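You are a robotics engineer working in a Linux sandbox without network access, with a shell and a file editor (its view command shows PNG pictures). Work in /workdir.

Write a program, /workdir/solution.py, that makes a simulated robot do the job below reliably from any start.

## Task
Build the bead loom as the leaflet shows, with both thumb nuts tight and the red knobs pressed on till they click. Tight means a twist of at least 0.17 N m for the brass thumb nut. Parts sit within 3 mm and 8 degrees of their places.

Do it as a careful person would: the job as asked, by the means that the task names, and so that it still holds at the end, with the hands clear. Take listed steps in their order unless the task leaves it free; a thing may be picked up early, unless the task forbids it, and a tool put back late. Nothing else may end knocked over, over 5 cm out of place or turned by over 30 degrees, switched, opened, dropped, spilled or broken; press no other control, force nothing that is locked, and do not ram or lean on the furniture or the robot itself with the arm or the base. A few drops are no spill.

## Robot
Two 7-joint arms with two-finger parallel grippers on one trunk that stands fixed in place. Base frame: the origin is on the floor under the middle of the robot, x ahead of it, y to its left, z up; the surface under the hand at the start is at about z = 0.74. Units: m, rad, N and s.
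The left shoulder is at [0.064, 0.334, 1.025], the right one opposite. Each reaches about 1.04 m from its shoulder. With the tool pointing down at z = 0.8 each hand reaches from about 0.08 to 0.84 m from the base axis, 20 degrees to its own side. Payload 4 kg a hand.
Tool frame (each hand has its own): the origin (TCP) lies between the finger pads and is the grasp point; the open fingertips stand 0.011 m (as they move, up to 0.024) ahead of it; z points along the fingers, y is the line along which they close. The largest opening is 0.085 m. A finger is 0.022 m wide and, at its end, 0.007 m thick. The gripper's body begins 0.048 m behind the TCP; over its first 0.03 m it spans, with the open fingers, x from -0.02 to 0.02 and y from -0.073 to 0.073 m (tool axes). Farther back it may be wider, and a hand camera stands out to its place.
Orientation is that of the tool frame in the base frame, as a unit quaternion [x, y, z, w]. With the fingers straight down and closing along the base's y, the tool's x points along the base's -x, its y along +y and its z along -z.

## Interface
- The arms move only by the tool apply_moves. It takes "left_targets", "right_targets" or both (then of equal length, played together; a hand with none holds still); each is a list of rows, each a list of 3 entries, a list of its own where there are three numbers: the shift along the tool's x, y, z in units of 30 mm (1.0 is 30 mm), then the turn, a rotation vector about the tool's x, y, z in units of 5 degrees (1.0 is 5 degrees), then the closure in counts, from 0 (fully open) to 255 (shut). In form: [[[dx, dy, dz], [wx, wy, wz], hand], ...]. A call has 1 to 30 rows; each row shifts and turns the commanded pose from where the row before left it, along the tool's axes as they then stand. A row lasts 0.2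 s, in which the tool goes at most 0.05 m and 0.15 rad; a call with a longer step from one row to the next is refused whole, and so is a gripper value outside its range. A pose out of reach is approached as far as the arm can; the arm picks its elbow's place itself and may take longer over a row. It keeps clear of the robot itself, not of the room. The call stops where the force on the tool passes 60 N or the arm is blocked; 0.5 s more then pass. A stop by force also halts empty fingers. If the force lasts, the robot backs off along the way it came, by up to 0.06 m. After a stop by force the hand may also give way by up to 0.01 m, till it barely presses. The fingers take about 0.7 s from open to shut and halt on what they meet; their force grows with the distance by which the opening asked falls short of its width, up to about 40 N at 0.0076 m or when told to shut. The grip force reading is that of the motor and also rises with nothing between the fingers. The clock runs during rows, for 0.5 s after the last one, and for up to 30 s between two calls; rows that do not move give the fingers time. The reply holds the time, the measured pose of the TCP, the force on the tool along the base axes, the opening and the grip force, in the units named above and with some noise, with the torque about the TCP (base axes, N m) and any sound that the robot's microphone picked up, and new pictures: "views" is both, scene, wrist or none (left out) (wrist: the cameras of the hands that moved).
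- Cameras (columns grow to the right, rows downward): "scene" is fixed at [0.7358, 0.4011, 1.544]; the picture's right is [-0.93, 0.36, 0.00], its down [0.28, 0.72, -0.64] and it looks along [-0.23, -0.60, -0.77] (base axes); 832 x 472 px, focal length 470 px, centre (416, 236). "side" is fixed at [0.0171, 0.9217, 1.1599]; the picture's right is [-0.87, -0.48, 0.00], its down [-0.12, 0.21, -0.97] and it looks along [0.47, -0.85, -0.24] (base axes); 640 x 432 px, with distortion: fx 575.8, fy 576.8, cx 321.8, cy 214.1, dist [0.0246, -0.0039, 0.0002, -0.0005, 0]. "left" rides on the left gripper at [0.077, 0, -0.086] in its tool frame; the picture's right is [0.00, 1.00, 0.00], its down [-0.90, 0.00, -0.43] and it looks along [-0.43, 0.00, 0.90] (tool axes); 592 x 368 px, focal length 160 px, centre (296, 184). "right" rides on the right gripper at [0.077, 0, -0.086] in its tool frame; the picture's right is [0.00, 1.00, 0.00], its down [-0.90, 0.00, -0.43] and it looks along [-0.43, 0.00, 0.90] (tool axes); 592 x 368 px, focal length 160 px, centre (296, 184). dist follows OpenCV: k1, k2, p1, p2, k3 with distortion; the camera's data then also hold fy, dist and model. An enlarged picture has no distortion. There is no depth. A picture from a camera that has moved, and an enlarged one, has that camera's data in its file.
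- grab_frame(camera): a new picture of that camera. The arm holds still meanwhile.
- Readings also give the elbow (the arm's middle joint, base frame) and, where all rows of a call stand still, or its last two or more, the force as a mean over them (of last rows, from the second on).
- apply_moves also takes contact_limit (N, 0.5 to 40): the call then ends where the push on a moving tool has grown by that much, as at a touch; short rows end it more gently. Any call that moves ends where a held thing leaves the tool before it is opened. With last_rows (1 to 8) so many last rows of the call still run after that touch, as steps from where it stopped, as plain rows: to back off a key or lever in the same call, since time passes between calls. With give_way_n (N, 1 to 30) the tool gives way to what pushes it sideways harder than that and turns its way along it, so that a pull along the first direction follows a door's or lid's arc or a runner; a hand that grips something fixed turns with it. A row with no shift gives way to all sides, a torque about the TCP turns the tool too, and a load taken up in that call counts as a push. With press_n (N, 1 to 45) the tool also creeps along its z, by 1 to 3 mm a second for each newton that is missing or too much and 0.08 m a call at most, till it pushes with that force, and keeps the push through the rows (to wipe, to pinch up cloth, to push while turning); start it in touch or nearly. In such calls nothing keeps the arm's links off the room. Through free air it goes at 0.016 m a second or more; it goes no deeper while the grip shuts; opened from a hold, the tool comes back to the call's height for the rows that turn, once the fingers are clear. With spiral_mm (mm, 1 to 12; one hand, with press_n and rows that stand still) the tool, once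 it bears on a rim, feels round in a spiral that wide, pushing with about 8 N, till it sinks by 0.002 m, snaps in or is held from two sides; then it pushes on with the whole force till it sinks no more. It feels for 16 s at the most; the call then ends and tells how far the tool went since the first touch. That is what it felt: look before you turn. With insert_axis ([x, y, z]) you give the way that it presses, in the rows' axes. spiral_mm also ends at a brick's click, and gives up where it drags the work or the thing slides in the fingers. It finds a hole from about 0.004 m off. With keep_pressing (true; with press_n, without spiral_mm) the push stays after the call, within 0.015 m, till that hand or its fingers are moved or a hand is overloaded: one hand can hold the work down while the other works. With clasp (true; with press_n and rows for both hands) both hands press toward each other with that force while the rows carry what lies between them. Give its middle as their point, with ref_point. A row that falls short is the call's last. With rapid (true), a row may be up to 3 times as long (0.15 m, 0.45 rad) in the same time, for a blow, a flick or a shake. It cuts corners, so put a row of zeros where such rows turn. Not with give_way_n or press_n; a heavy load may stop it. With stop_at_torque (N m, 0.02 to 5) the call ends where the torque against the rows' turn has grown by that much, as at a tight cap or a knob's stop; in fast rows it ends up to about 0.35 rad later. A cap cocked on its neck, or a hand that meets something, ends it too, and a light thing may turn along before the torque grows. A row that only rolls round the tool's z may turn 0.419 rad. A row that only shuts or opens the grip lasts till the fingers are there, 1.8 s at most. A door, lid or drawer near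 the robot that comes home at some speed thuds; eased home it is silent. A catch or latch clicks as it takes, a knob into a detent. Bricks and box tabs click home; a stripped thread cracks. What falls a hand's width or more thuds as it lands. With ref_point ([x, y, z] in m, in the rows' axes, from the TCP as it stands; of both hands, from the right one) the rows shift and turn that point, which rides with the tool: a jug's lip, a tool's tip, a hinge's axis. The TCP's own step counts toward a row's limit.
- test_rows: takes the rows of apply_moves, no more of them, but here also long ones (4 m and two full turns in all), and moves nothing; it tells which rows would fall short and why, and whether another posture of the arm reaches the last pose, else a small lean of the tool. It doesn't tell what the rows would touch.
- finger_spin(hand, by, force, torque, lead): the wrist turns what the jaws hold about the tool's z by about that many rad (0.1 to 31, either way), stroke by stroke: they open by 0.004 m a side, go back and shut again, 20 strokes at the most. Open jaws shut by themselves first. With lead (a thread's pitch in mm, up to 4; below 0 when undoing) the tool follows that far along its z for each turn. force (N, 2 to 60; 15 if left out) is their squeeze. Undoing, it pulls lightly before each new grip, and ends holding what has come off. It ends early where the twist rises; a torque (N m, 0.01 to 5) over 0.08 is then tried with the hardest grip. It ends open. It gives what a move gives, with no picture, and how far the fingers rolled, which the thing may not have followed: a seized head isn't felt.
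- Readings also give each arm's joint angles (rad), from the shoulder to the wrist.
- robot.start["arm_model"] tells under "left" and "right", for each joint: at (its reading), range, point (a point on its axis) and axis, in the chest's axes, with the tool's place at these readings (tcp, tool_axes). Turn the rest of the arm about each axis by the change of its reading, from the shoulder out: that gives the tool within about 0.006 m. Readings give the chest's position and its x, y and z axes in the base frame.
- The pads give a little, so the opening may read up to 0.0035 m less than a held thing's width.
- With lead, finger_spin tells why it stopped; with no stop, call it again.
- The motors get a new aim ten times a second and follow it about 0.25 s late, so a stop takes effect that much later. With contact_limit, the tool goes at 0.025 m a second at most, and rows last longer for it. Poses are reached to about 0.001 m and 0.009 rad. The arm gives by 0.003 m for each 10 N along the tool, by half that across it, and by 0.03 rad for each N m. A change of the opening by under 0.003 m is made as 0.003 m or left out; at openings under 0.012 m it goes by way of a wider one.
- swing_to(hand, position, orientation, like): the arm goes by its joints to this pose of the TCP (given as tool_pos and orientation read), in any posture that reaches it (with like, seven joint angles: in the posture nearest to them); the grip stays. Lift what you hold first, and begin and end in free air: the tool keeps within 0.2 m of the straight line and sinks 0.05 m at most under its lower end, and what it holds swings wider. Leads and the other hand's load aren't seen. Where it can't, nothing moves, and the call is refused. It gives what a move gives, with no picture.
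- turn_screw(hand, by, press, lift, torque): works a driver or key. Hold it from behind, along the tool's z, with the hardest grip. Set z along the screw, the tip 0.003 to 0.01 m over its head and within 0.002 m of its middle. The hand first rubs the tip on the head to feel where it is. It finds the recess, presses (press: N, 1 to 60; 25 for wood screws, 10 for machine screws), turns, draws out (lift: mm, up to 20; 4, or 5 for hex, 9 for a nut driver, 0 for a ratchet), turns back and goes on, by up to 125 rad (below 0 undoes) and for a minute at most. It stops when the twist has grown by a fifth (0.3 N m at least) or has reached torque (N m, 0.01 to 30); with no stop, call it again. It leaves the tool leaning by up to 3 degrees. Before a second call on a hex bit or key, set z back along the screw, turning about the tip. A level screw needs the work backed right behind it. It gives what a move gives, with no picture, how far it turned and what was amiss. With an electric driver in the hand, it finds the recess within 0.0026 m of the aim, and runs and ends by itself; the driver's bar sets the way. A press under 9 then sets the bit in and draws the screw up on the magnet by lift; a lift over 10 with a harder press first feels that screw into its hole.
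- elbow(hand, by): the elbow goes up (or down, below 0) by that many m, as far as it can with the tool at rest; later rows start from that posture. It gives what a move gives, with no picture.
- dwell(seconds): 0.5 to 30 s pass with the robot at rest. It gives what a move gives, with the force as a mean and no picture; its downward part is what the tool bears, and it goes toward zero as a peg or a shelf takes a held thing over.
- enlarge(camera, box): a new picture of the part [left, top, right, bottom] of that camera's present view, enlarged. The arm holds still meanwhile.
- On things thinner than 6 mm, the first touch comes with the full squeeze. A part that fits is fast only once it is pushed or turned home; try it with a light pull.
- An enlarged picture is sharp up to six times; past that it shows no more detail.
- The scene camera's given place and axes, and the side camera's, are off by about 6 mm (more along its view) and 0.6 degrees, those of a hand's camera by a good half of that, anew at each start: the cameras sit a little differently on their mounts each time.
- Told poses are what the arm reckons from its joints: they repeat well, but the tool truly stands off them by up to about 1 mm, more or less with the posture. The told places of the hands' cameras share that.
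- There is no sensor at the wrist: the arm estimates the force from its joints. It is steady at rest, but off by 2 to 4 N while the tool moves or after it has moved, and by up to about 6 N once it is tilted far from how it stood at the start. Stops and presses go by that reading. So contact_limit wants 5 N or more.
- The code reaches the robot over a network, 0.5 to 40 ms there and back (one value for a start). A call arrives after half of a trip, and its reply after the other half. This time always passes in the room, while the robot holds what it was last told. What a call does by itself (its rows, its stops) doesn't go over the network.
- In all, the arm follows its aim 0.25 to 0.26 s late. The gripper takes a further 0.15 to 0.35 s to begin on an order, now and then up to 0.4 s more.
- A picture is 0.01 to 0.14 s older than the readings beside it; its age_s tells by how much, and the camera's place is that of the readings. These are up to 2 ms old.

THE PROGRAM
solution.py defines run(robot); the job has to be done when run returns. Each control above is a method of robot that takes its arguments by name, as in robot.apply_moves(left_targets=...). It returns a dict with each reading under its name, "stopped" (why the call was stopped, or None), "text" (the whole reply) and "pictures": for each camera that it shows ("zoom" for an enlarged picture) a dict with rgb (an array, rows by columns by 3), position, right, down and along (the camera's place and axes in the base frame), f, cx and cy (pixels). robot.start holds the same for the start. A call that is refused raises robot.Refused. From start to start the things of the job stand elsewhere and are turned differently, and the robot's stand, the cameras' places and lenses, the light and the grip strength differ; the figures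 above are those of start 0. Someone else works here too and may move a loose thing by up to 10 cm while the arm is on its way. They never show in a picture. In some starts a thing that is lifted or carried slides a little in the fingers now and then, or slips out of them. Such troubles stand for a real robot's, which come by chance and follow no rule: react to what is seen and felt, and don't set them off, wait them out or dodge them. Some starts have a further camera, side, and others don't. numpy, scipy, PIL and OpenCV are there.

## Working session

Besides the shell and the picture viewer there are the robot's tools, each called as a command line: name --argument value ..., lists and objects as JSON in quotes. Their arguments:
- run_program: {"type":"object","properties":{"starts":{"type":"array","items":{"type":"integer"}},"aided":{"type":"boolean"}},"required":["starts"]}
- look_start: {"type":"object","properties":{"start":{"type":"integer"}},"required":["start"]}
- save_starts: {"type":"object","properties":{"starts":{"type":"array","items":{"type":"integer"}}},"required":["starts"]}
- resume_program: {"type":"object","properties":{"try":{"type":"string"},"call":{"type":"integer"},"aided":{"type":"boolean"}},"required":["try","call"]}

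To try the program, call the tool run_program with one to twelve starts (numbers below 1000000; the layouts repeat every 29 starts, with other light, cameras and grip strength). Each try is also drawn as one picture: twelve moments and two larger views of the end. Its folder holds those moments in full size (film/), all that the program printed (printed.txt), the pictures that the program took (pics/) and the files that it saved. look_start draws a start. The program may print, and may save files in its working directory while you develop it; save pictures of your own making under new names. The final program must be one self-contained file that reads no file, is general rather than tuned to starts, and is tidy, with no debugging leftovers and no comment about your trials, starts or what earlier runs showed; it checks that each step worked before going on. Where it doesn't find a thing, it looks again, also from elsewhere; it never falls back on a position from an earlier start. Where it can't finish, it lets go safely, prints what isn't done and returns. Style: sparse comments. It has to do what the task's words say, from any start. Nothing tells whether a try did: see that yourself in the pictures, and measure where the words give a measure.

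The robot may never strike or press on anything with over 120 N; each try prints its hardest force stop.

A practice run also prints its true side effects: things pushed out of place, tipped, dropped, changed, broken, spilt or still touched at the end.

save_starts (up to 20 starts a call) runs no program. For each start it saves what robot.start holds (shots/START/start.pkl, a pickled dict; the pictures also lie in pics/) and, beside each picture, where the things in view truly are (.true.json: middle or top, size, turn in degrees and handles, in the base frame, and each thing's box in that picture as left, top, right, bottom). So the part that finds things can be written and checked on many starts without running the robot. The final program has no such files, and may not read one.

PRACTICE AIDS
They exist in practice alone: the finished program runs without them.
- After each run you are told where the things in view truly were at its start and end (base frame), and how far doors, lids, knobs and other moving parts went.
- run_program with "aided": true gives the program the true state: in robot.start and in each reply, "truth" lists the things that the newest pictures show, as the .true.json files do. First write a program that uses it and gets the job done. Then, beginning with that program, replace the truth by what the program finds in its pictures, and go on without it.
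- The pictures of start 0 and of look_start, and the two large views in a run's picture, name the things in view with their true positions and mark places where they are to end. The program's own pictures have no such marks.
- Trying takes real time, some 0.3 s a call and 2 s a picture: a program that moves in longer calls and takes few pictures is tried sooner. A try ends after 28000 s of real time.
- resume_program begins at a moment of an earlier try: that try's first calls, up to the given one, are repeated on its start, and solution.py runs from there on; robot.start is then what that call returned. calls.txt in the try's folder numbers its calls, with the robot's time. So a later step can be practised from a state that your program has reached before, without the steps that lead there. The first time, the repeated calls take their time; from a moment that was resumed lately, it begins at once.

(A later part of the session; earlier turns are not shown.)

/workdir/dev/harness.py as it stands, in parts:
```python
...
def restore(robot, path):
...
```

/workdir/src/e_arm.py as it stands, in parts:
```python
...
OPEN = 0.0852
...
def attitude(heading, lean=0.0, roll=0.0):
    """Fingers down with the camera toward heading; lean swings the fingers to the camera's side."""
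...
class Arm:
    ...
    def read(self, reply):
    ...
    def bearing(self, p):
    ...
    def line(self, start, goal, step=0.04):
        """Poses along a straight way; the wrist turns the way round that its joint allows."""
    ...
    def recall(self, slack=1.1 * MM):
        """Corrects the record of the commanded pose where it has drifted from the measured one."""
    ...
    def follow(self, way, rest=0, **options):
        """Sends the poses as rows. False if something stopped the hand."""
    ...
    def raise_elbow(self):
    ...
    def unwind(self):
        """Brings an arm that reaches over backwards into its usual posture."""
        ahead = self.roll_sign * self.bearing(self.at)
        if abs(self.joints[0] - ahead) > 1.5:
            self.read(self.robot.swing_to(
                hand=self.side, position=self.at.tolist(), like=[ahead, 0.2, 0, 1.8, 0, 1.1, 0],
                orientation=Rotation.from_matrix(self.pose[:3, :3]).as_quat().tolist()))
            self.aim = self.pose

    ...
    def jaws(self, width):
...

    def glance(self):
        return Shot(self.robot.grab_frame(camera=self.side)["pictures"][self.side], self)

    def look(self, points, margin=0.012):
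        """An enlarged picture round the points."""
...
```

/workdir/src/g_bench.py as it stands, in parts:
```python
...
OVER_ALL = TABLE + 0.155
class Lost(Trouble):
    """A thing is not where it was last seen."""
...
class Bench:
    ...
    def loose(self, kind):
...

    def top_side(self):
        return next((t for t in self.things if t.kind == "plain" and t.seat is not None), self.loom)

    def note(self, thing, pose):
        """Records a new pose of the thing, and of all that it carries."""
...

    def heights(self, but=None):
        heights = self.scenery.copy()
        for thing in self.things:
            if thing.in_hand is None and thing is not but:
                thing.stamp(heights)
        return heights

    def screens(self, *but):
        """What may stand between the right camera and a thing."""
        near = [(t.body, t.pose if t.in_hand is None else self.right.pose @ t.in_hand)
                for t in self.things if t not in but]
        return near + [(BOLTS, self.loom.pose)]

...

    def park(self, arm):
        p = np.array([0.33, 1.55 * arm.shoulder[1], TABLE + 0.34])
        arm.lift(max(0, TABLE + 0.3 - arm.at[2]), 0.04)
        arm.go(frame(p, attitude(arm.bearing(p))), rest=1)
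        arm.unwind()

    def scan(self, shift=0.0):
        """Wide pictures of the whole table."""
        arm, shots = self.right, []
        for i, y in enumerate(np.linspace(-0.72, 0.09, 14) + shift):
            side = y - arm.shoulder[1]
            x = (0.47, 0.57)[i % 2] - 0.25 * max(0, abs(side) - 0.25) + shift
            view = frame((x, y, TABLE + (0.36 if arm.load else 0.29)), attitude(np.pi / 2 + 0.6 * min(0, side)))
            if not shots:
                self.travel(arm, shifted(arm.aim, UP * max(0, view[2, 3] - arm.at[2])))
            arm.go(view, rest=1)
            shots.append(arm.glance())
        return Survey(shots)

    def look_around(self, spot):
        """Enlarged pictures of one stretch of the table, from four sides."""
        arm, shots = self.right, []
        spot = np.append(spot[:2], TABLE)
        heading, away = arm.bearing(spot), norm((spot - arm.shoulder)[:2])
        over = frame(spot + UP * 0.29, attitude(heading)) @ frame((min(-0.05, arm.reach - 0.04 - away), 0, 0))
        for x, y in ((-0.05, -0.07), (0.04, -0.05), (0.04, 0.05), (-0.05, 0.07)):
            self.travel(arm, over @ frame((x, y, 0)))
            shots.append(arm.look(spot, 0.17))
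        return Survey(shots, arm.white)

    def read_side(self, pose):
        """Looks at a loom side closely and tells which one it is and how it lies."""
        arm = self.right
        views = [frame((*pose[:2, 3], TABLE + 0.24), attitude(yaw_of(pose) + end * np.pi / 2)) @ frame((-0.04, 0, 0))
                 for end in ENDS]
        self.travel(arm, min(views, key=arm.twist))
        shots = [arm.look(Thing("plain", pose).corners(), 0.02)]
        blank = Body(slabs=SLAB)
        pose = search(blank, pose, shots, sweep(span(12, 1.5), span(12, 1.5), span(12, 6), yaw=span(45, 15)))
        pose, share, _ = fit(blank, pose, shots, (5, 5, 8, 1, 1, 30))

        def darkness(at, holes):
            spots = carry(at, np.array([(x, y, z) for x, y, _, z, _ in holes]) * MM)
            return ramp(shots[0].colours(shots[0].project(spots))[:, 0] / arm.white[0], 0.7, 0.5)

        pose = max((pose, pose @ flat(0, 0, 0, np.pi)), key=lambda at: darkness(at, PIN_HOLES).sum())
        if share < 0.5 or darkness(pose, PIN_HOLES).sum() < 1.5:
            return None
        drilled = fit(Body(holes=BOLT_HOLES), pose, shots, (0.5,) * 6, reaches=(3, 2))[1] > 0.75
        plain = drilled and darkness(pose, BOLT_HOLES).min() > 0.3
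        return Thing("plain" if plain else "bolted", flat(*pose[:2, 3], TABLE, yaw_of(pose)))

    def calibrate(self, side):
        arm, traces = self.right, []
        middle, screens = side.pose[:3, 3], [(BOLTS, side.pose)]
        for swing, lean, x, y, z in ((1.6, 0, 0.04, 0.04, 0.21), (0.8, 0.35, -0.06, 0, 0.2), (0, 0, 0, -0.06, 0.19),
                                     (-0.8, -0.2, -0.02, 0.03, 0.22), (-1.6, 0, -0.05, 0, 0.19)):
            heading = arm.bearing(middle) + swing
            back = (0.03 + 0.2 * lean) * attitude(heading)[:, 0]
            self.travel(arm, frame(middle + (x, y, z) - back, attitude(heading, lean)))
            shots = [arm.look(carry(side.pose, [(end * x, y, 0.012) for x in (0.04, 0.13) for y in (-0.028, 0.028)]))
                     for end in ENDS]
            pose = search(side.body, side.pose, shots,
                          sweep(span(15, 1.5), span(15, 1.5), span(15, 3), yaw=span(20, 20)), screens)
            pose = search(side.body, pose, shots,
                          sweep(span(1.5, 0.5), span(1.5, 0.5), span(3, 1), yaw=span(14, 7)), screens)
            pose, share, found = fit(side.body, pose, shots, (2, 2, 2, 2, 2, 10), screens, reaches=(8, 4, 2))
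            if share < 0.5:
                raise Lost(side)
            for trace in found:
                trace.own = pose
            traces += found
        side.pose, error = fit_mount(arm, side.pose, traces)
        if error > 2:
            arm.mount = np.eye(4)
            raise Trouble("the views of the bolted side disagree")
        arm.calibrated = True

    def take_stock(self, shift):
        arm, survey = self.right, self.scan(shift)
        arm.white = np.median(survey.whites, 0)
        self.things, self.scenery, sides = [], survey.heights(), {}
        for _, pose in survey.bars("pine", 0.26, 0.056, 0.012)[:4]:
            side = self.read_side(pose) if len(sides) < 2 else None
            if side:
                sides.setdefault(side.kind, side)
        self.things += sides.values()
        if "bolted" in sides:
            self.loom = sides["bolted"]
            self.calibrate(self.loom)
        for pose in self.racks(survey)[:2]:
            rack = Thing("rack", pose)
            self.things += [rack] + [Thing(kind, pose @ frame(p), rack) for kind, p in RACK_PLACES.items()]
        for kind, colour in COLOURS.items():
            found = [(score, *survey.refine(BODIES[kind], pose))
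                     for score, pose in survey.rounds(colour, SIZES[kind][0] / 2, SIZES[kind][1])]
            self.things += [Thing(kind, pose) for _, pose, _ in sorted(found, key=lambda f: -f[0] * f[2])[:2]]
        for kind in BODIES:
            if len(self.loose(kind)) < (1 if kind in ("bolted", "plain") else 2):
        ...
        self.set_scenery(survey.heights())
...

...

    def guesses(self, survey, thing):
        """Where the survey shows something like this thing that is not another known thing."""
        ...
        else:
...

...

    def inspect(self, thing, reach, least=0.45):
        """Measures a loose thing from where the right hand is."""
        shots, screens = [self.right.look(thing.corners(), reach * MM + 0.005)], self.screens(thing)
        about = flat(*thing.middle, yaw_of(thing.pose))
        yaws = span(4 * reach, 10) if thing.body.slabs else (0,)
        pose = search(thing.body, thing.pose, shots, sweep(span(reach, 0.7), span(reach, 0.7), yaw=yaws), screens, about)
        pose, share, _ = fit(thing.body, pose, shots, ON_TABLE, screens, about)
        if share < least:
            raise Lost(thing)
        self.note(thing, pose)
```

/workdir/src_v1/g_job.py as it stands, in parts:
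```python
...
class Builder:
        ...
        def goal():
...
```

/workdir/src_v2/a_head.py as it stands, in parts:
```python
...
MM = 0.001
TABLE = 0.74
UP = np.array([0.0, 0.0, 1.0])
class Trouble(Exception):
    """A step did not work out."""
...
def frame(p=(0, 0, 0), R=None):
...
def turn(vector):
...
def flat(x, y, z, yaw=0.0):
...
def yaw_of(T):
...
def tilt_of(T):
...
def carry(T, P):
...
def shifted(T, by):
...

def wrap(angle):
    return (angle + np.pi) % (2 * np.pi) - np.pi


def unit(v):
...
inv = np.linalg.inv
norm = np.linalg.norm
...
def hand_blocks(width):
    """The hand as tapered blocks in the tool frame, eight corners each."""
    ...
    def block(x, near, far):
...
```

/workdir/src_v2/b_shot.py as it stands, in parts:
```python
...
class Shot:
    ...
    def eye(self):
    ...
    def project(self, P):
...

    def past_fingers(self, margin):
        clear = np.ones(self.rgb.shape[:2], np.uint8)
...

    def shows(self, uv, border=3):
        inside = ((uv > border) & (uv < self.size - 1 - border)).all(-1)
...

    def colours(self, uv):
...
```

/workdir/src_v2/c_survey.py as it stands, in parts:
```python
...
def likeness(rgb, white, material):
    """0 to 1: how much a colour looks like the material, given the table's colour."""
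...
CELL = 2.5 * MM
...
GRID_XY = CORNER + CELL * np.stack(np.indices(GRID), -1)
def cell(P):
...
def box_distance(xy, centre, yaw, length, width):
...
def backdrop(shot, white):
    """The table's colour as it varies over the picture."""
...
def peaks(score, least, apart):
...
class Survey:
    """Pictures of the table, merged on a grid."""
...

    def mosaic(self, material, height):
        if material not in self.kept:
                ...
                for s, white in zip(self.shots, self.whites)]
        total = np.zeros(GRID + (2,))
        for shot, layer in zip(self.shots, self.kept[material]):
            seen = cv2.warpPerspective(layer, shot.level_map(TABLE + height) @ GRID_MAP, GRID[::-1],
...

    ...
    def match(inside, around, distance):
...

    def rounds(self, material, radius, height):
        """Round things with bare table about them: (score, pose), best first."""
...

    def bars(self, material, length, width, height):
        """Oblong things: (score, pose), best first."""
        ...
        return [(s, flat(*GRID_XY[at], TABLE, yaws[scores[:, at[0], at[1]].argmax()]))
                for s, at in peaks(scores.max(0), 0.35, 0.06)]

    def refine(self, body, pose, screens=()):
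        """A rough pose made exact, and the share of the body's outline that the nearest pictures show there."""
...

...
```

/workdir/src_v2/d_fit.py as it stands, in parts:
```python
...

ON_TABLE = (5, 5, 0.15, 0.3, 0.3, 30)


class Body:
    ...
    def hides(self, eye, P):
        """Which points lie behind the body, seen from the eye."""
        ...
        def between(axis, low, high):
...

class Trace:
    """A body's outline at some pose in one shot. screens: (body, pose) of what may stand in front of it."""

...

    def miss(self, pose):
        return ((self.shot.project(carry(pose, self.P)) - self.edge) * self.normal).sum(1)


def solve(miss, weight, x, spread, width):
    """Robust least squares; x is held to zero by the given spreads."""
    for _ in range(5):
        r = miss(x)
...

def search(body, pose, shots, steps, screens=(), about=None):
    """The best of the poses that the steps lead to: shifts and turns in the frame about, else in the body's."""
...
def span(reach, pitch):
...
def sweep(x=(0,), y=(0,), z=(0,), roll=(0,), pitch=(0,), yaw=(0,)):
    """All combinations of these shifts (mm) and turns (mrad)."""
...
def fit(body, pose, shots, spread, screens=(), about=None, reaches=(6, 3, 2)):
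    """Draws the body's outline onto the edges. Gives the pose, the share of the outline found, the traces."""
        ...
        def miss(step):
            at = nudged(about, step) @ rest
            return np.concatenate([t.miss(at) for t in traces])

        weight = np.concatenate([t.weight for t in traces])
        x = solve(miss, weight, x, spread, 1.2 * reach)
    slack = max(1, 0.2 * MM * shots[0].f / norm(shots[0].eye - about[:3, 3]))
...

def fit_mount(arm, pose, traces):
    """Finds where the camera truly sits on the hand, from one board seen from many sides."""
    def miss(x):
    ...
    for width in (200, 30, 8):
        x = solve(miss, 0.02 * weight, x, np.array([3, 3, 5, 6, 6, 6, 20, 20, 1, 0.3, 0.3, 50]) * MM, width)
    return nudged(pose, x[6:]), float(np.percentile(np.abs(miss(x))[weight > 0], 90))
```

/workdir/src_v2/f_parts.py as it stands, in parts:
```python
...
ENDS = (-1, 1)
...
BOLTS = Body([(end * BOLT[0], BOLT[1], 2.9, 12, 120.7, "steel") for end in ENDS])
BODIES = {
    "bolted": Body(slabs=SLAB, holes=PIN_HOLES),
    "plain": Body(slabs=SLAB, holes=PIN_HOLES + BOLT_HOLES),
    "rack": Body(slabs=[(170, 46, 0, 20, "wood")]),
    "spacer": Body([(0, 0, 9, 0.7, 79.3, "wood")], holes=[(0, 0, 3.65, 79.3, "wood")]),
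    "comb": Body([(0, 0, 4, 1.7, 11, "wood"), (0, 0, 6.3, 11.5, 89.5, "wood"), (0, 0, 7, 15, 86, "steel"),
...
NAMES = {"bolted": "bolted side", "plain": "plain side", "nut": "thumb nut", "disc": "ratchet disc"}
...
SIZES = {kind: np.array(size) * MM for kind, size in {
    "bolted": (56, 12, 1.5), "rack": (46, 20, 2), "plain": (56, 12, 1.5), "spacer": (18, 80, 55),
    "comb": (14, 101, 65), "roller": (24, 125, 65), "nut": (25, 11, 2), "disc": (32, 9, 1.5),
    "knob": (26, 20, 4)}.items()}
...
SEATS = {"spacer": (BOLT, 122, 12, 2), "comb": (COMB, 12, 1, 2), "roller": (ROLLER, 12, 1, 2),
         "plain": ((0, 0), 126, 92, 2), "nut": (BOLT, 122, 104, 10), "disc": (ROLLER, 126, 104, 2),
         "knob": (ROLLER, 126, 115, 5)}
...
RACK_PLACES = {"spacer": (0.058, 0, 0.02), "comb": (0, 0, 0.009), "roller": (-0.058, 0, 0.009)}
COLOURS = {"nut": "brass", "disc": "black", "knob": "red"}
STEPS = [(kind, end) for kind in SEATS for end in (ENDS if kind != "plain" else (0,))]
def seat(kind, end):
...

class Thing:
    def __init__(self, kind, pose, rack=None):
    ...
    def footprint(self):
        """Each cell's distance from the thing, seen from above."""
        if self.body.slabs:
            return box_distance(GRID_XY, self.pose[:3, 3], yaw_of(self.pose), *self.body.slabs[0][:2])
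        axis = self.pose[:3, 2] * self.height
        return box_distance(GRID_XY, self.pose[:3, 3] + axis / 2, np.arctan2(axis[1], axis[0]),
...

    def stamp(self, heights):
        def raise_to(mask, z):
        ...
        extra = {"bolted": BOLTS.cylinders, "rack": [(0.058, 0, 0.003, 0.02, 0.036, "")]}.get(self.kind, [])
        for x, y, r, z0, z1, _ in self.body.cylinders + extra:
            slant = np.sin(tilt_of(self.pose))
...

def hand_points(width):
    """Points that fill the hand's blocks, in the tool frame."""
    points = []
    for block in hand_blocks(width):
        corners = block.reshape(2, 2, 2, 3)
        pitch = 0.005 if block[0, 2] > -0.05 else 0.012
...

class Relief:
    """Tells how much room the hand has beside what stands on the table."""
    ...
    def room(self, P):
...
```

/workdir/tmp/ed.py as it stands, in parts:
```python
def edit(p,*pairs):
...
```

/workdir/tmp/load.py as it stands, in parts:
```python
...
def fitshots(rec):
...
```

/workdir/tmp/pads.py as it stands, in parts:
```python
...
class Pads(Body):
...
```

View /workdir/tmp/c.jpg

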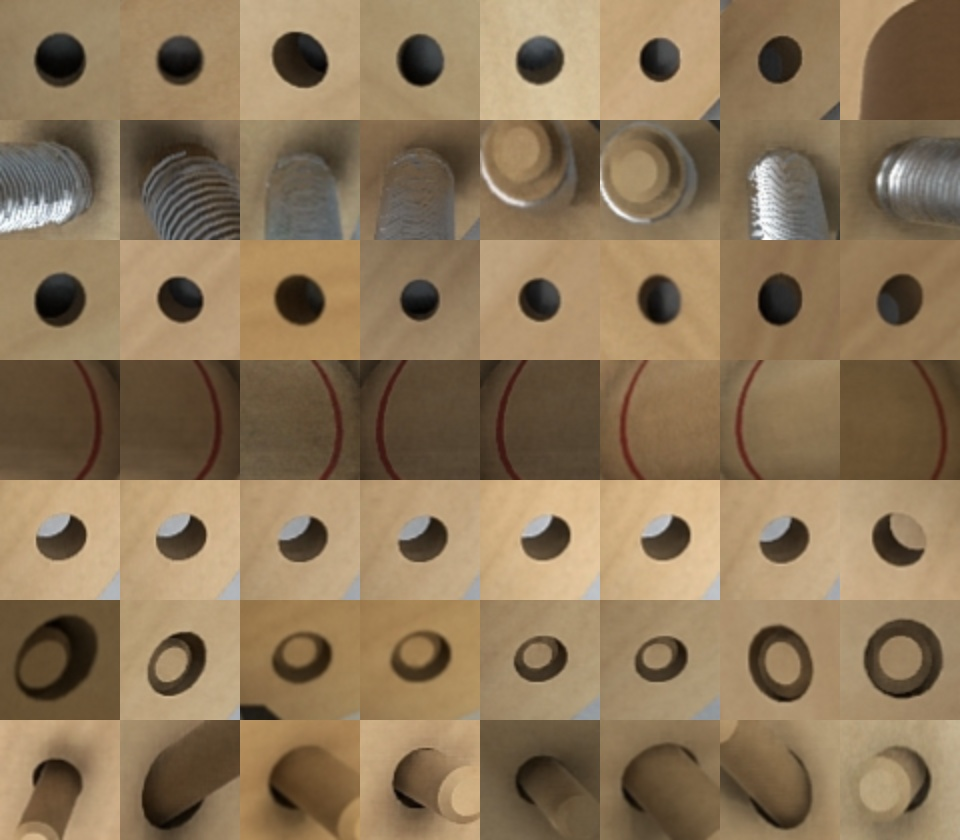

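```bash
cd /workdir
python3 - <<'E'
exec(open('tmp/ed.py').read())
edit('src/a_head.py',
("""def wrap(angle):""","""def swung(R, axis):
    \"\"\"The attitude R, turned the shortest way till its z lies along axis.\"\"\"
    across = np.cross(R[:, 2], unit(axis))
    return turn(unit(across) * np.arcsin(min(norm(across), 1))) @ R


def wrap(angle):"""))
between('src/b_shot.py',"    def past_fingers","    def shows",'''    def cover(self, corners):
        """1 where the picture shows the block with these corners, else 0."""
        hull = cv2.convexHull(self.project(corners).astype(np.int32))
        return cv2.fillConvexPoly(np.zeros(self.rgb.shape[:2], np.uint8), hull, 1)

    def past_fingers(self, margin):
        blocks = [block + margin * np.sign(block - block.mean(0)) for block in hand_blocks(self.width)[:9]]
        return 1 - np.max([self.cover(carry(self.tool, block)) for block in blocks], 0)

    def past_load(self):
        load = self.arm.load
        if load:
            self.clear &= 1 - self.cover(load.corners(self.tool @ load.in_hand))
        return self

''')
between('src/c_survey.py',"    def mosaic","        total = np",'''    def layers(self, material):
        """For each picture: how much each pixel looks like the material, and whether it counts."""
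        if material not in self.kept:
            self.kept[material] = [
                np.dstack([likeness(s.smooth, backdrop(s, white), material) * s.clear, s.clear]).astype(np.float32)
                for s, white in zip(self.shots, self.whites)]
        return self.kept[material]

    def mark_strays(self, things):
        """Adds the material "stray": whatever is neither the table nor one of these things."""
        self.kept["stray"] = []
        for i, shot in enumerate(self.shots):
            usual, clear = self.layers("table")[i][..., 0], shot.clear
            for thing in things:
                cover = shot.cover(thing.corners())
                if thing.body.slabs:
                    usual = np.maximum(usual, cover * self.layers("wood")[i][..., 0])
                else:
                    clear = clear * (1 - cover)
            self.kept["stray"].append(np.dstack([(1 - usual) * clear, clear]).astype(np.float32))

    def mosaic(self, material, height):
''')
edit('src/c_survey.py',("zip(self.shots, self.kept[material])","zip(self.shots, self.layers(material))"))
between('src/c_survey.py',"    def rounds","    def bars",'''    def rounds(self, material, radius, height, floor=0.0, bare=1.0):
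        """Round things: (score, pose), best first. bare is the weight given to bare table about them."""
        patch = CELL * (np.stack(np.indices((31, 31)), -1) - 15)
        inside = self.mosaic(material, floor + 0.7 * height)
        around = (1 - bare + bare * self.mosaic("table", 0.5 * height)) * (1 - inside)
        score = self.match(inside, around, norm(patch, axis=-1) - radius)
        return [(s, flat(*GRID_XY[at], TABLE + floor)) for s, at in peaks(score, 0.15, 0.02)]

''')
edit('src/c_survey.py',("def bars(self, material, length, width, height):","def bars(self, material, length, width, height, least=0.35):"),
("peaks(scores.max(0), 0.35, 0.06)","peaks(scores.max(0), least, 0.3 * length)"))
between('src/c_survey.py',"    def refine","    def heights",'''    def refine(self, thing, screens=(), askew=False):
        """The thing's rough pose made exact, and the share of its outline that the nearest pictures show there."""
        shots = sorted(self.shots, key=lambda shot: norm(shot.eye - thing.middle))[:4]
        pose, about = thing.pose, thing.level_frame()
        if thing.length > 0.05:
            lifts, dips = (np.arange(0, 17, 4), span(27, 9) / thing.length) if askew else ((0,), (0,))
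            stages = [sweep(y=span(8, 1), z=lifts, pitch=dips, yaw=span(10, 2) / thing.length), sweep(span(30, 1))]
        elif thing.height > 0.05 and askew:
            about, stages = pose, [sweep(z=(0, 3, 6), roll=span(300, 20), pitch=span(300, 20))]
        else:
            stages = [sweep(span(8, 1), span(8, 1), (0, 3, 6) if askew else (0,))]
        for steps in stages:
            pose = search(thing.body, pose, shots, steps, screens, about)
        return fit(thing.body, pose, shots, ASKEW if askew else ON_TABLE, screens, about, (5, 3, 2)[not askew:])[:2]

''')
edit('src/d_fit.py',("ON_TABLE = (5, 5, 0.15, 0.3, 0.3, 30)\n","ON_TABLE = (5, 5, 0.15, 0.3, 0.3, 30)\nASKEW = (5, 5, 5, 100, 100, 100)\n"),
("""class Trace:
""",'''class Pads:
    """The grey front faces of the open fingers' pads, in the tool frame."""
    FACES = [np.array([(11, 49.15, -26), (11, 49.15, 7.4), (11, 44.05, 7.4), (11, 44.05, -26)]) * (MM, side * MM, MM)
             for side in (-1, 1)]

    def outline(self, eye):
        edges = [(p + t * (q - p), unit(q - p), p + q - 2 * face.mean(0))
                 for face in self.FACES for p, q in zip(face, face[1:]) for t in np.linspace(0.15, 0.85, 20)]
        return *np.array(edges).transpose(1, 0, 2), np.full(len(edges), "steel")


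class Trace:
'''),
('''def fit_mount(arm, pose, traces):
    """Finds where the camera truly sits on the hand, from one board seen from many sides."""''','''def fit_mount(arm, pose, traces, pads=()):
    """Finds where the camera truly sits on the hand, from one board seen from many sides and from the pads."""'''),
("""        return np.concatenate([t.miss(at) for t in traces])

    weight = np.concatenate([t.weight * (np.abs(t.miss(t.own)) < 1) for t in traces])
""","""        return np.concatenate([t.miss(at) for t in traces] + [t.miss(t.shot.tool) for t in pads])

    weight = np.concatenate([0.02 * t.weight for t in traces] + [0.2 * t.weight for t in pads])
"""),("solve(miss, 0.02 * weight, x,","solve(miss, weight, x,"),
("""    def miss(self, pose):
        return ((self.shot.project(carry(pose, self.P)) - self.edge) * self.normal).sum(1)
""","""    def miss(self, pose):
        return ((self.shot.project(carry(pose, self.P)) - self.edge) * self.normal).sum(1)

    def weeded(self, pose):
        self.weight = self.weight * (np.abs(self.miss(pose)) < 1)
        return self
"""))
edit('src/e_arm.py',("like=[ahead, 0.2, 0, 1.8, 0, 1.1, 0],","like=[ahead, abs(self.joints[1]), 0, *self.joints[3:]],"))

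edit('src/f_parts.py',("""COLOURS = {""","""REVERSIBLE = ("spacer", "comb", "nut", "disc")
COLOURS = {"""))
between('src/f_parts.py',"class Thing:","    def stamp",'''def on_side(heading):
    return turn(UP * heading) @ turn((0, np.pi / 2, 0))


def resting(kind, point, R):
    """A part of this kind that rests on the point in the attitude R."""
    width, height, _ = SIZES[kind]
    middle = point + UP * (height * abs(R[2, 2]) + width * norm(R[:2, 2])) / 2
    return Thing(kind, frame(middle - R[:, 2] * height / 2, R))


def filled(corners, pitch):
    """Points that fill the block with these eight corners."""
    corners = corners.reshape(2, 2, 2, 3)
    mixes = [np.linspace((1, 0), (0, 1), 2 + int(norm(np.diff(corners, axis=k), axis=-1).max() / pitch))
             for k in range(3)]
    return np.einsum("ai,bj,ck,ijkd->abcd", *mixes, corners).reshape(-1, 3)


class Thing:
    def __init__(self, kind, pose, rack=None):
        self.kind, self.pose, self.rack = kind, pose, rack
        self.name, self.body = NAMES.get(kind, kind), BODIES[kind]
        self.width, self.height, self.grip = SIZES[kind]
        self.seat = self.in_hand = None
        self.lost = self.done = False

    @property
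    def middle(self):
        return carry(self.pose, UP * self.height / 2)

    @property
    def upright(self):
        return self.pose[2, 2] > 0.7

    @property
    def lying(self):
        return abs(self.pose[2, 2]) <= 0.7

    @property
    def length(self):
        """Its extent along the x of its level frame."""
        return self.body.slabs[0][0] if self.body.slabs else self.height if self.lying else self.width

    def level_frame(self):
        return flat(*self.middle, np.arctan2(self.pose[1, 2], self.pose[0, 2]) if self.lying else yaw_of(self.pose))

    def reversed(self):
        return Thing(self.kind, self.pose @ frame(UP * self.height, turn((np.pi, 0, 0))))

    def corners(self, pose=None):
        length = self.body.slabs[0][0] if self.body.slabs else self.width
        box = itertools.product((-length / 2, length / 2), (-self.width / 2, self.width / 2), (0, self.height))
        return carry(self.pose if pose is None else pose, list(box))

    def footprint(self, xy=GRID_XY):
        """The distance from the thing, seen from above."""
        if self.body.slabs or self.lying:
            return box_distance(xy, self.middle, yaw_of(self.level_frame()), self.length, self.width)
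        return norm(xy - self.middle[:2], axis=-1) - self.width / 2

''')
edit('src/f_parts.py',("""        if self.body.slabs:
            raise_to(self.footprint() < CELL / 2, self.corners()[:, 2].max())
""","""        if self.body.slabs or self.lying:
            raise_to(self.footprint() < CELL / 2, self.corners()[:, 2].max())
"""),("in self.body.cylinders + extra:","in [] if self.lying else self.body.cylinders + extra:"))
between('src/f_parts.py',"def hand_points","class Relief",'''def hand_points(width):
    return np.concatenate([filled(block, 0.005 if block[0, 2] > -0.05 else 0.012) for block in hand_blocks(width)])


''')

edit('src/g_bench.py',
("""    def top_side(self):
        return next((t for t in self.things if t.kind == "plain" and t.seat is not None), self.loom)
""","""    def seated(self, kind, end):
        return next((t for t in self.things
                     if t.kind == kind and t.seat is not None and np.sign(t.seat[0, 3]) == end), None)

    def top_side(self):
        return self.seated("plain", 0) or self.loom

    def in_place(self, but=None):
        \"\"\"The things that are known to rest where they were last seen.\"\"\"
        loom_lost = self.top_side().lost
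        return [t for t in self.things if t is not but and t.in_hand is None
                and not (t.lost or (t.rack and t.rack.lost) or (loom_lost and t.seat is not None))]
"""),
("""        for thing in self.things:
            if thing.in_hand is None and thing is not but:
                thing.stamp(heights)
""","""        for thing in self.in_place(but):
            thing.stamp(heights)
"""),
("p = np.array([0.33, 1.55 * arm.shoulder[1], TABLE + 0.34])","p = np.array([0.41, 1.65 * arm.shoulder[1], TABLE + 0.34])"),
("shots.append(arm.glance())","shots.append(arm.glance().past_load())"),
("""*survey.refine(BODIES[kind], pose))""","""*survey.refine(Thing(kind, pose)))"""),
("""            for trace in found:
                trace.own = pose
            traces += found
        side.pose, error = fit_mount(arm, side.pose, traces)
        if error > 2:
            arm.mount = np.eye(4)
            raise Trouble("the views of the bolted side disagree")
""","""            traces += [trace.weeded(pose) for trace in found]
        side.pose, error = fit_mount(arm, side.pose, traces)
        if error > 2.5:
            arm.mount = np.eye(4)
            raise Trouble("the views of the bolted side disagree")
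        side.pose, _ = fit_mount(arm, side.pose, traces, arm.trace_pads())
"""),
("""        arm = self.right
        views = [frame((*pose[:2, 3], TABLE + 0.24), attitude(yaw_of(pose) + end * np.pi / 2)) @ frame((-0.04, 0, 0))
                 for end in ENDS]
        self.travel(arm, min(views, key=arm.twist))
""","""        arm = self.right
        self.hover_across(pose, 0.24, 0.04)
"""),
("""    def read_side(""",'''    def hover_across(self, pose, height, back):
        views = [frame((*pose[:2, 3], TABLE + height), attitude(yaw_of(pose) + end * np.pi / 2)) @ frame((-back, 0, 0))
                 for end in ENDS]
        self.travel(self.right, min(views, key=self.right.twist))

    def read_side('''))
between('src/g_bench.py',"    def screens","    def park",'''    def screens(self, thing):
        """What may stand between the right camera and the thing."""
        load = self.right.load
        near = [(t.body, t.pose) for t in self.in_place(thing)] + [(BOLTS, self.loom.pose)]
        return near + ([(load.body, self.right.pose @ load.in_hand)] if load else [])

    def travel(self, arm, goal):
        """Moves to a pose over the work, high enough to pass over everything."""
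        if self.busy is not arm:
            self.park(self.busy)
            self.busy = arm
        arm.raise_elbow()
        points = hand_points(arm.width)
        if arm.load:
            points = np.concatenate([points, filled(arm.load.corners(arm.load.in_hand), 0.012)])
        relief, start = Relief(self.heights()), arm.aim
        floor = OVER_ALL - 0.01 if norm((goal - start)[:2, 3]) > 0.05 else TABLE + 0.015
        for height in min(start[2, 3], goal[2, 3]) + np.arange(0, 0.4, 0.015):
            a, b = (shifted(T, UP * max(0, height - T[2, 3])) for T in (start, goal))
            stages = (carry(T, points) for T in arm.line(a, b, 0.02))
            if height > TABLE + 0.3 or all(P[:, 2].min() > floor and relief.room(P) >= 0.015 for P in stages):
                break
        if not arm.follow(arm.line(start, a) + arm.line(a, b) + arm.line(b, goal), rest=2):
            raise Trouble(f"the arm was stopped on its way: {arm.stopped}")
        arm.recall()

''')
between('src/g_bench.py',"    def look_around","    def hover_across",'''    def look_around(self, spot, reach):
        """Enlarged pictures of what lies within reach of a spot, from four sides."""
        arm, shots = self.right, []
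        heading, away = arm.bearing(spot), norm((spot - arm.shoulder)[:2])
        over = frame((*spot[:2], TABLE + (0.36 if arm.load else 0.29)), attitude(heading))
        over = over @ frame((np.clip(away - 0.05, 0.37, arm.reach - 0.04) - away, 0, 0))
        if not arm.load:
            arm.closure = 0
        for x, y in ((-0.11, -0.12), (0.04, -0.07), (0.04, 0.07), (-0.11, 0.12)):
            self.travel(arm, over @ frame((x, y, 0)))
            shots.append(arm.look(spot, reach).past_load())
        return Survey(shots, arm.white)

''')
between('src/g_bench.py',"    def guesses",None,'''    def inspect(self, thing, reach, least=0.45):
        """Measures a loose thing from where the right hand is."""
        shots, screens = [self.right.look(thing.corners(), reach * MM + 0.005)], self.screens(thing)
        yaws = span(4 * reach, 10) if thing.body.slabs or thing.lying else (0,)
        steps, about = sweep(span(reach, 0.7), span(reach, 0.7), yaw=yaws), thing.level_frame()
        pose = search(thing.body, thing.pose, shots, steps, screens, about)
        pose, share, _ = fit(thing.body, pose, shots, ON_TABLE, screens, about)
        if share < least:
            raise Lost(thing)
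        self.note(thing, pose)


# ---------------------------------------------------------------- finding what has strayed

class Seeker(Bench):
    def support(self, point):
        """The point let down onto the table or board under it."""
        tops = [t.corners()[:, 2].max() for t in self.in_place() if t.body.slabs and t.footprint(point[:2]) < 0]
        return np.append(point[:2], max([TABLE] + [z for z in tops if z < point[2] + 0.025]))

    def guesses(self, survey, thing):
        """For each place where the thing may be, the ways in which it may rest there."""
        kind, groups = thing.kind, []
        if thing.body.slabs:
            for lift in (0, 0.092, 0.126) if kind == "plain" else (0,):
                bars = survey.bars("oak" if kind == "rack" else "pine", thing.length, thing.width, lift + thing.height)
                groups += [[Thing(kind, pose @ flat(0, 0, lift, yaw)) for yaw in (0, np.pi)] for _, pose in bars[:3]]
        elif kind in COLOURS:
            ways = [np.eye(3)] + [on_side(heading) for heading in np.arange(0, np.pi, 0.26)]
            for floor in (0, 0.104):
                spots = [self.support(pose[:3, 3])
                         for _, pose in survey.rounds(COLOURS[kind], thing.width / 2, thing.height, floor, 0.4)]
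                groups += [[resting(kind, p, R) for R in ways] for p in spots if p[2] > TABLE + floor - 0.01]
        else:
            survey.mark_strays(self.in_place(thing))
            for material in ("stray", "oak") if kind == "spacer" else ("stray",):
                groups += [[resting(kind, pose[:3, 3], on_side(yaw_of(pose) + yaw))
                            for yaw in (0, np.pi)[:1 if kind in REVERSIBLE else 2]]
                           for _, pose in survey.bars(material, 0.08, thing.width, 0.012, 0.15)[:5]]
            groups += [[Thing(kind, rack.pose @ frame(RACK_PLACES[kind]))] for rack in self.loose("rack")]
        if not thing.body.slabs:
            groups += [[Thing(kind, self.loom.pose @ seat(kind, end))] for end in ENDS]
        alike = [t.middle for t in self.in_place(thing) if t.width == thing.width]
        tall = cv2.dilate(self.scenery, np.ones((5, 5), np.uint8)) > 0.03
        return [group for group in groups if not tall[cell(group[0].middle)]
                and all(norm(middle - group[0].middle) > 0.6 * thing.width for middle in alike)]

    def best_way(self, survey, ways, screens):
        """(share, thing) of the way of resting that suits the pictures best."""
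        pose, share = max((survey.refine(way, screens) for way in ways), key=lambda found: found[1])
        if share < 0.8:
            starts = ways if ways[0].kind in RACK_PLACES else [Thing(ways[0].kind, pose)]
            askew, better = max((survey.refine(way, screens, True) for way in starts), key=lambda found: found[1])
            if better > share + 0.12:
                pose, share = askew, better - 0.08
        return share, Thing(ways[0].kind, pose)

    def right_way_round(self, survey, found, screens):
        """Tells a knob's ends apart by its bore. Of equal ends, the one away from the robot is taken as the foot."""
        if found.kind in REVERSIBLE and found.lying and found.pose[:3, 2] @ (found.middle - self.right.shoulder) > 0:
            return found.reversed()
        if found.kind != "knob":
            return found
        ways = [found, Thing("knob", survey.refine(found.reversed(), screens)[0])]

        def facing(view):
            way, shot = view
            foot = way.pose[:3, 3]
            hidden = any(body.hides(carry(inv(at), shot.eye), carry(inv(at), [foot]))[0] for body, at in screens)
            return unit(foot - shot.eye) @ way.pose[:3, 2] - (hidden or not shot.shows(shot.project(foot)))

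        way, shot = max(itertools.product(ways, survey.shots), key=facing)
        red = shot.colours(shot.project(carry(way.pose, sweep((-6, 0, 6), (-6, 0, 6))[:, :3])))[:, 0]
        return way if red[4] < 0.65 * np.median(red) else ways[way is ways[0]]

    def identify(self, survey, thing):
        screens = self.screens(thing)
        leads = [self.best_way(survey, ways, screens) + (ways,) for ways in self.guesses(survey, thing)]
        for rough, lead, ways in sorted(leads, key=lambda found: -found[0])[:2]:
            if rough < 0.3:
                break
            close = self.look_around(lead.middle, max(lead.length, lead.height) / 2 + 0.02)
            share, found = self.best_way(close, [lead] + ways, screens)
            if share > 0.5:
                self.note(thing, self.right_way_round(close, found, screens).pose)
                return True
        return False

    def find(self, thing, shift=0.0):
        """Looks for a thing round its last place, then all over the table."""
        thing.lost = True
        if not thing.body.slabs:
            thing.seat, thing.rack, thing.done = None, None, False
        spot = np.append(thing.middle[:2] + shift, TABLE)
        if not (self.identify(self.look_around(spot, 0.17), thing) or self.identify(self.scan(shift), thing)):
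            raise Trouble(f"the {thing.name} was not found")
        thing.lost = False
        self.scenery[thing.footprint() < 0.008] = 0
        for kind, end in STEPS:
            off = inv(self.loom.pose @ seat(kind, end)) @ thing.pose
            square = tilt_of(off) < 0.1 and (end or abs(yaw_of(off)) < 0.02)
            if kind == thing.kind and square and norm(off[:2, 3]) < 2.5 * MM and off[2, 3] < (SEATS[kind][3] + 1) * MM:
                thing.seat = seat(kind, end)


''')
edit('src/e_arm.py',("""    def glance(self):""",'''    def trace_pads(self):
        self.jaws(OPEN)
        shots = [self.look(carry(self.pose, face), 0.004) for face in Pads.FACES]
        for shot in shots:
            shot.clear[:] = 1
        pose = search(Pads(), self.pose, shots, sweep(span(3, 0.3), span(3, 0.3), span(3, 0.4)))
        pose, share, traces = fit(Pads(), pose, shots, (2, 2, 2, 10, 10, 10))
        return [trace.weeded(pose) for trace in traces if share > 0.85]

    def glance(self):'''))
E
cat > tmp/ident.py <<'E'
exec(open('tmp/st.py').read())
Builder=type('B',(Seeker,),{})
ims=[]
for r in map(int,sys.argv[1:]):
    for D in pickle.load(open(f'runs/025_start{r}/drops.pkl','rb'))[:-1]:
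        b=restore(None,f'runs/025_start{r}/state_{D["call"]:04d}_drop.pkl')
        th=Thing(D['kind'],D['at']); th.lost=True; b.things.append(th)
        S=fitshots(D); sv=Survey(S,b.right.white); t0=time.time(); sc=b.screens(th)
        L=sorted([b.best_way(sv,w,sc) for w in b.guesses(sv,th)],key=lambda f:-f[0])
        f=b.right_way_round(sv,L[0][1],sc)
        tr=min([t for t in D['truth'] if th.kind in t['name'] and ('knob' in t['name'])==(th.kind=='knob')],key=lambda t:norm(t['centre'][:2]-th.middle[:2]))
        print(r,th.kind,'true',tr['centre'],tr['tilt'],'err',((f.middle-tr['centre'])*1000).round(0),'tilt',round(np.degrees(tilt_of(f.pose))),[round(l[0],2) for l in L[:4]],len(L),round(time.time()-t0),'s',flush=True)
E
python3 tmp/ident.py 2 5 > tmp/o1.txt 2>&1 & python3 tmp/ident.py 7 8; wait; cat tmp/o1.txt
```

```text
7 knob true [0.408, 0.07, 0.753] 90 err [-2.  1.  0.] tilt 90 [0.88, 0.0, 0.0] 3 1 s
7 spacer true [0.703, -0.322, 0.749] 90 err [-27. -64.   3.] tilt 93 [0.85, 0.85, 0.85, 0.84] 13 7 s
7 comb true [0.533, -0.303, 0.759] 90 err [ -14. -307.  -12.] tilt 90 [0.53, 0.45, 0.43, 0.38] 8 12 s
7 roller true [0.572, -0.375, 0.812] 0 err [ 1.  0. -0.] tilt 0 [0.87, 0.56, 0.43, 0.4] 8 26 s
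7 disc true [0.434, -0.035, 0.77] 0 err [ 22. -24. -26.] tilt 0 [0.93, 0.69, 0.56, 0.36] 10 6 s
7 nut true [0.422, -0.435, 0.745] 0 err [ 25. -39.   0.] tilt 0 [0.9, 0.33, 0.21] 3 1 s
7 knob true [0.674, -0.44, 0.75] 0 err [-17.  -2.  -0.] tilt 0 [0.89, 0.0, 0.0] 3 1 s
8 knob true [0.6, -0.262, 0.753] 90 err [-0. -2.  0.] tilt 90 [0.77, 0.66, 0.61, 0.11] 5 4 s
8 spacer true [0.745, -0.449, 0.749] 90 err [-23. -44.  -0.] tilt 90 [1.0, 0.94, 0.88, 0.88] 9 3 s
8 comb true [0.677, -0.491, 0.8] 0 err [-0. -1. -1.] tilt 0 [0.77, 0.34, 0.27, 0.0] 5 6 s
8 roller true [0.557, -0.026, 0.812] 0 err [-1. -1. -0.] tilt 0 [0.84, 0.4, 0.25, 0.25] 8 13 s
8 disc true [0.516, -0.489, 0.744] 0 err [-0. -0.  0.] tilt 0 [0.95, 0.71, 0.56, 0.49] 10 5 s
8 nut true [0.621, -0.329, 0.745] 180 err [-0. -1.  0.] tilt 0 [0.79, 0.25, 0.22] 3 1 s
2 knob true [0.793, -0.472, 0.75] 180 err [  77. -262.    3.] tilt 90 [0.79, 0.78, 0.41, 0.4] 7 5 s
2 spacer true [0.497, 0.034, 0.749] 90 err [ 89. -70.   0.] tilt 90 [0.87, 0.85, 0.75, 0.75] 13 17 s
2 comb true [0.532, 0.068, 0.762] 94 err [-239.  120.  -15.] tilt 90 [0.44, 0.35, 0.35, 0.34] 8 12 s
2 roller true [0.482, -0.041, 0.812] 0 err [ 0. -0. -0.] tilt 0 [0.88, 0.44, 0.41, 0.38] 8 21 s
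2 disc true [0.737, 0.07, 0.744] 0 err [1. 0. 1.] tilt 0 [0.9, 0.62, 0.53, 0.4] 10 8 s
2 nut true [0.464, -0.191, 0.745] 0 err [0. 0. 5.] tilt 9 [0.84, 0.0, 0.0] 3 1 s
2 knob true [0.667, -0.017, 0.75] 0 err [-0.  0. -0.] tilt 0 [0.92, 0.22, 0.0] 3 1 s
5 knob true [0.512, -0.339, 0.75] 0 err [-1.  1. -0.] tilt 0 [0.89, 0.11, 0.0] 3 2 s
5 spacer true [0.554, -0.171, 0.749] 90 err [-2. -0. -0.] tilt 90 [0.91, 0.91, 0.91, 0.91] 13 5 s
5 comb true [0.512, 0.053, 0.747] 90 err [-1.  0.  1.] tilt 90 [0.75, 0.46, 0.33, 0.3] 8 14 s
5 disc true [0.657, -0.123, 0.744] 180 err [-1. -0.  0.] tilt 0 [0.89, 0.49, 0.46, 0.45] 10 7 s
5 knob true [0.428, -0.04, 0.75] 0 err [  82. -298.   -0.] tilt 0 [0.99, 0.94, 0.83, 0.56] 6 3 s
```

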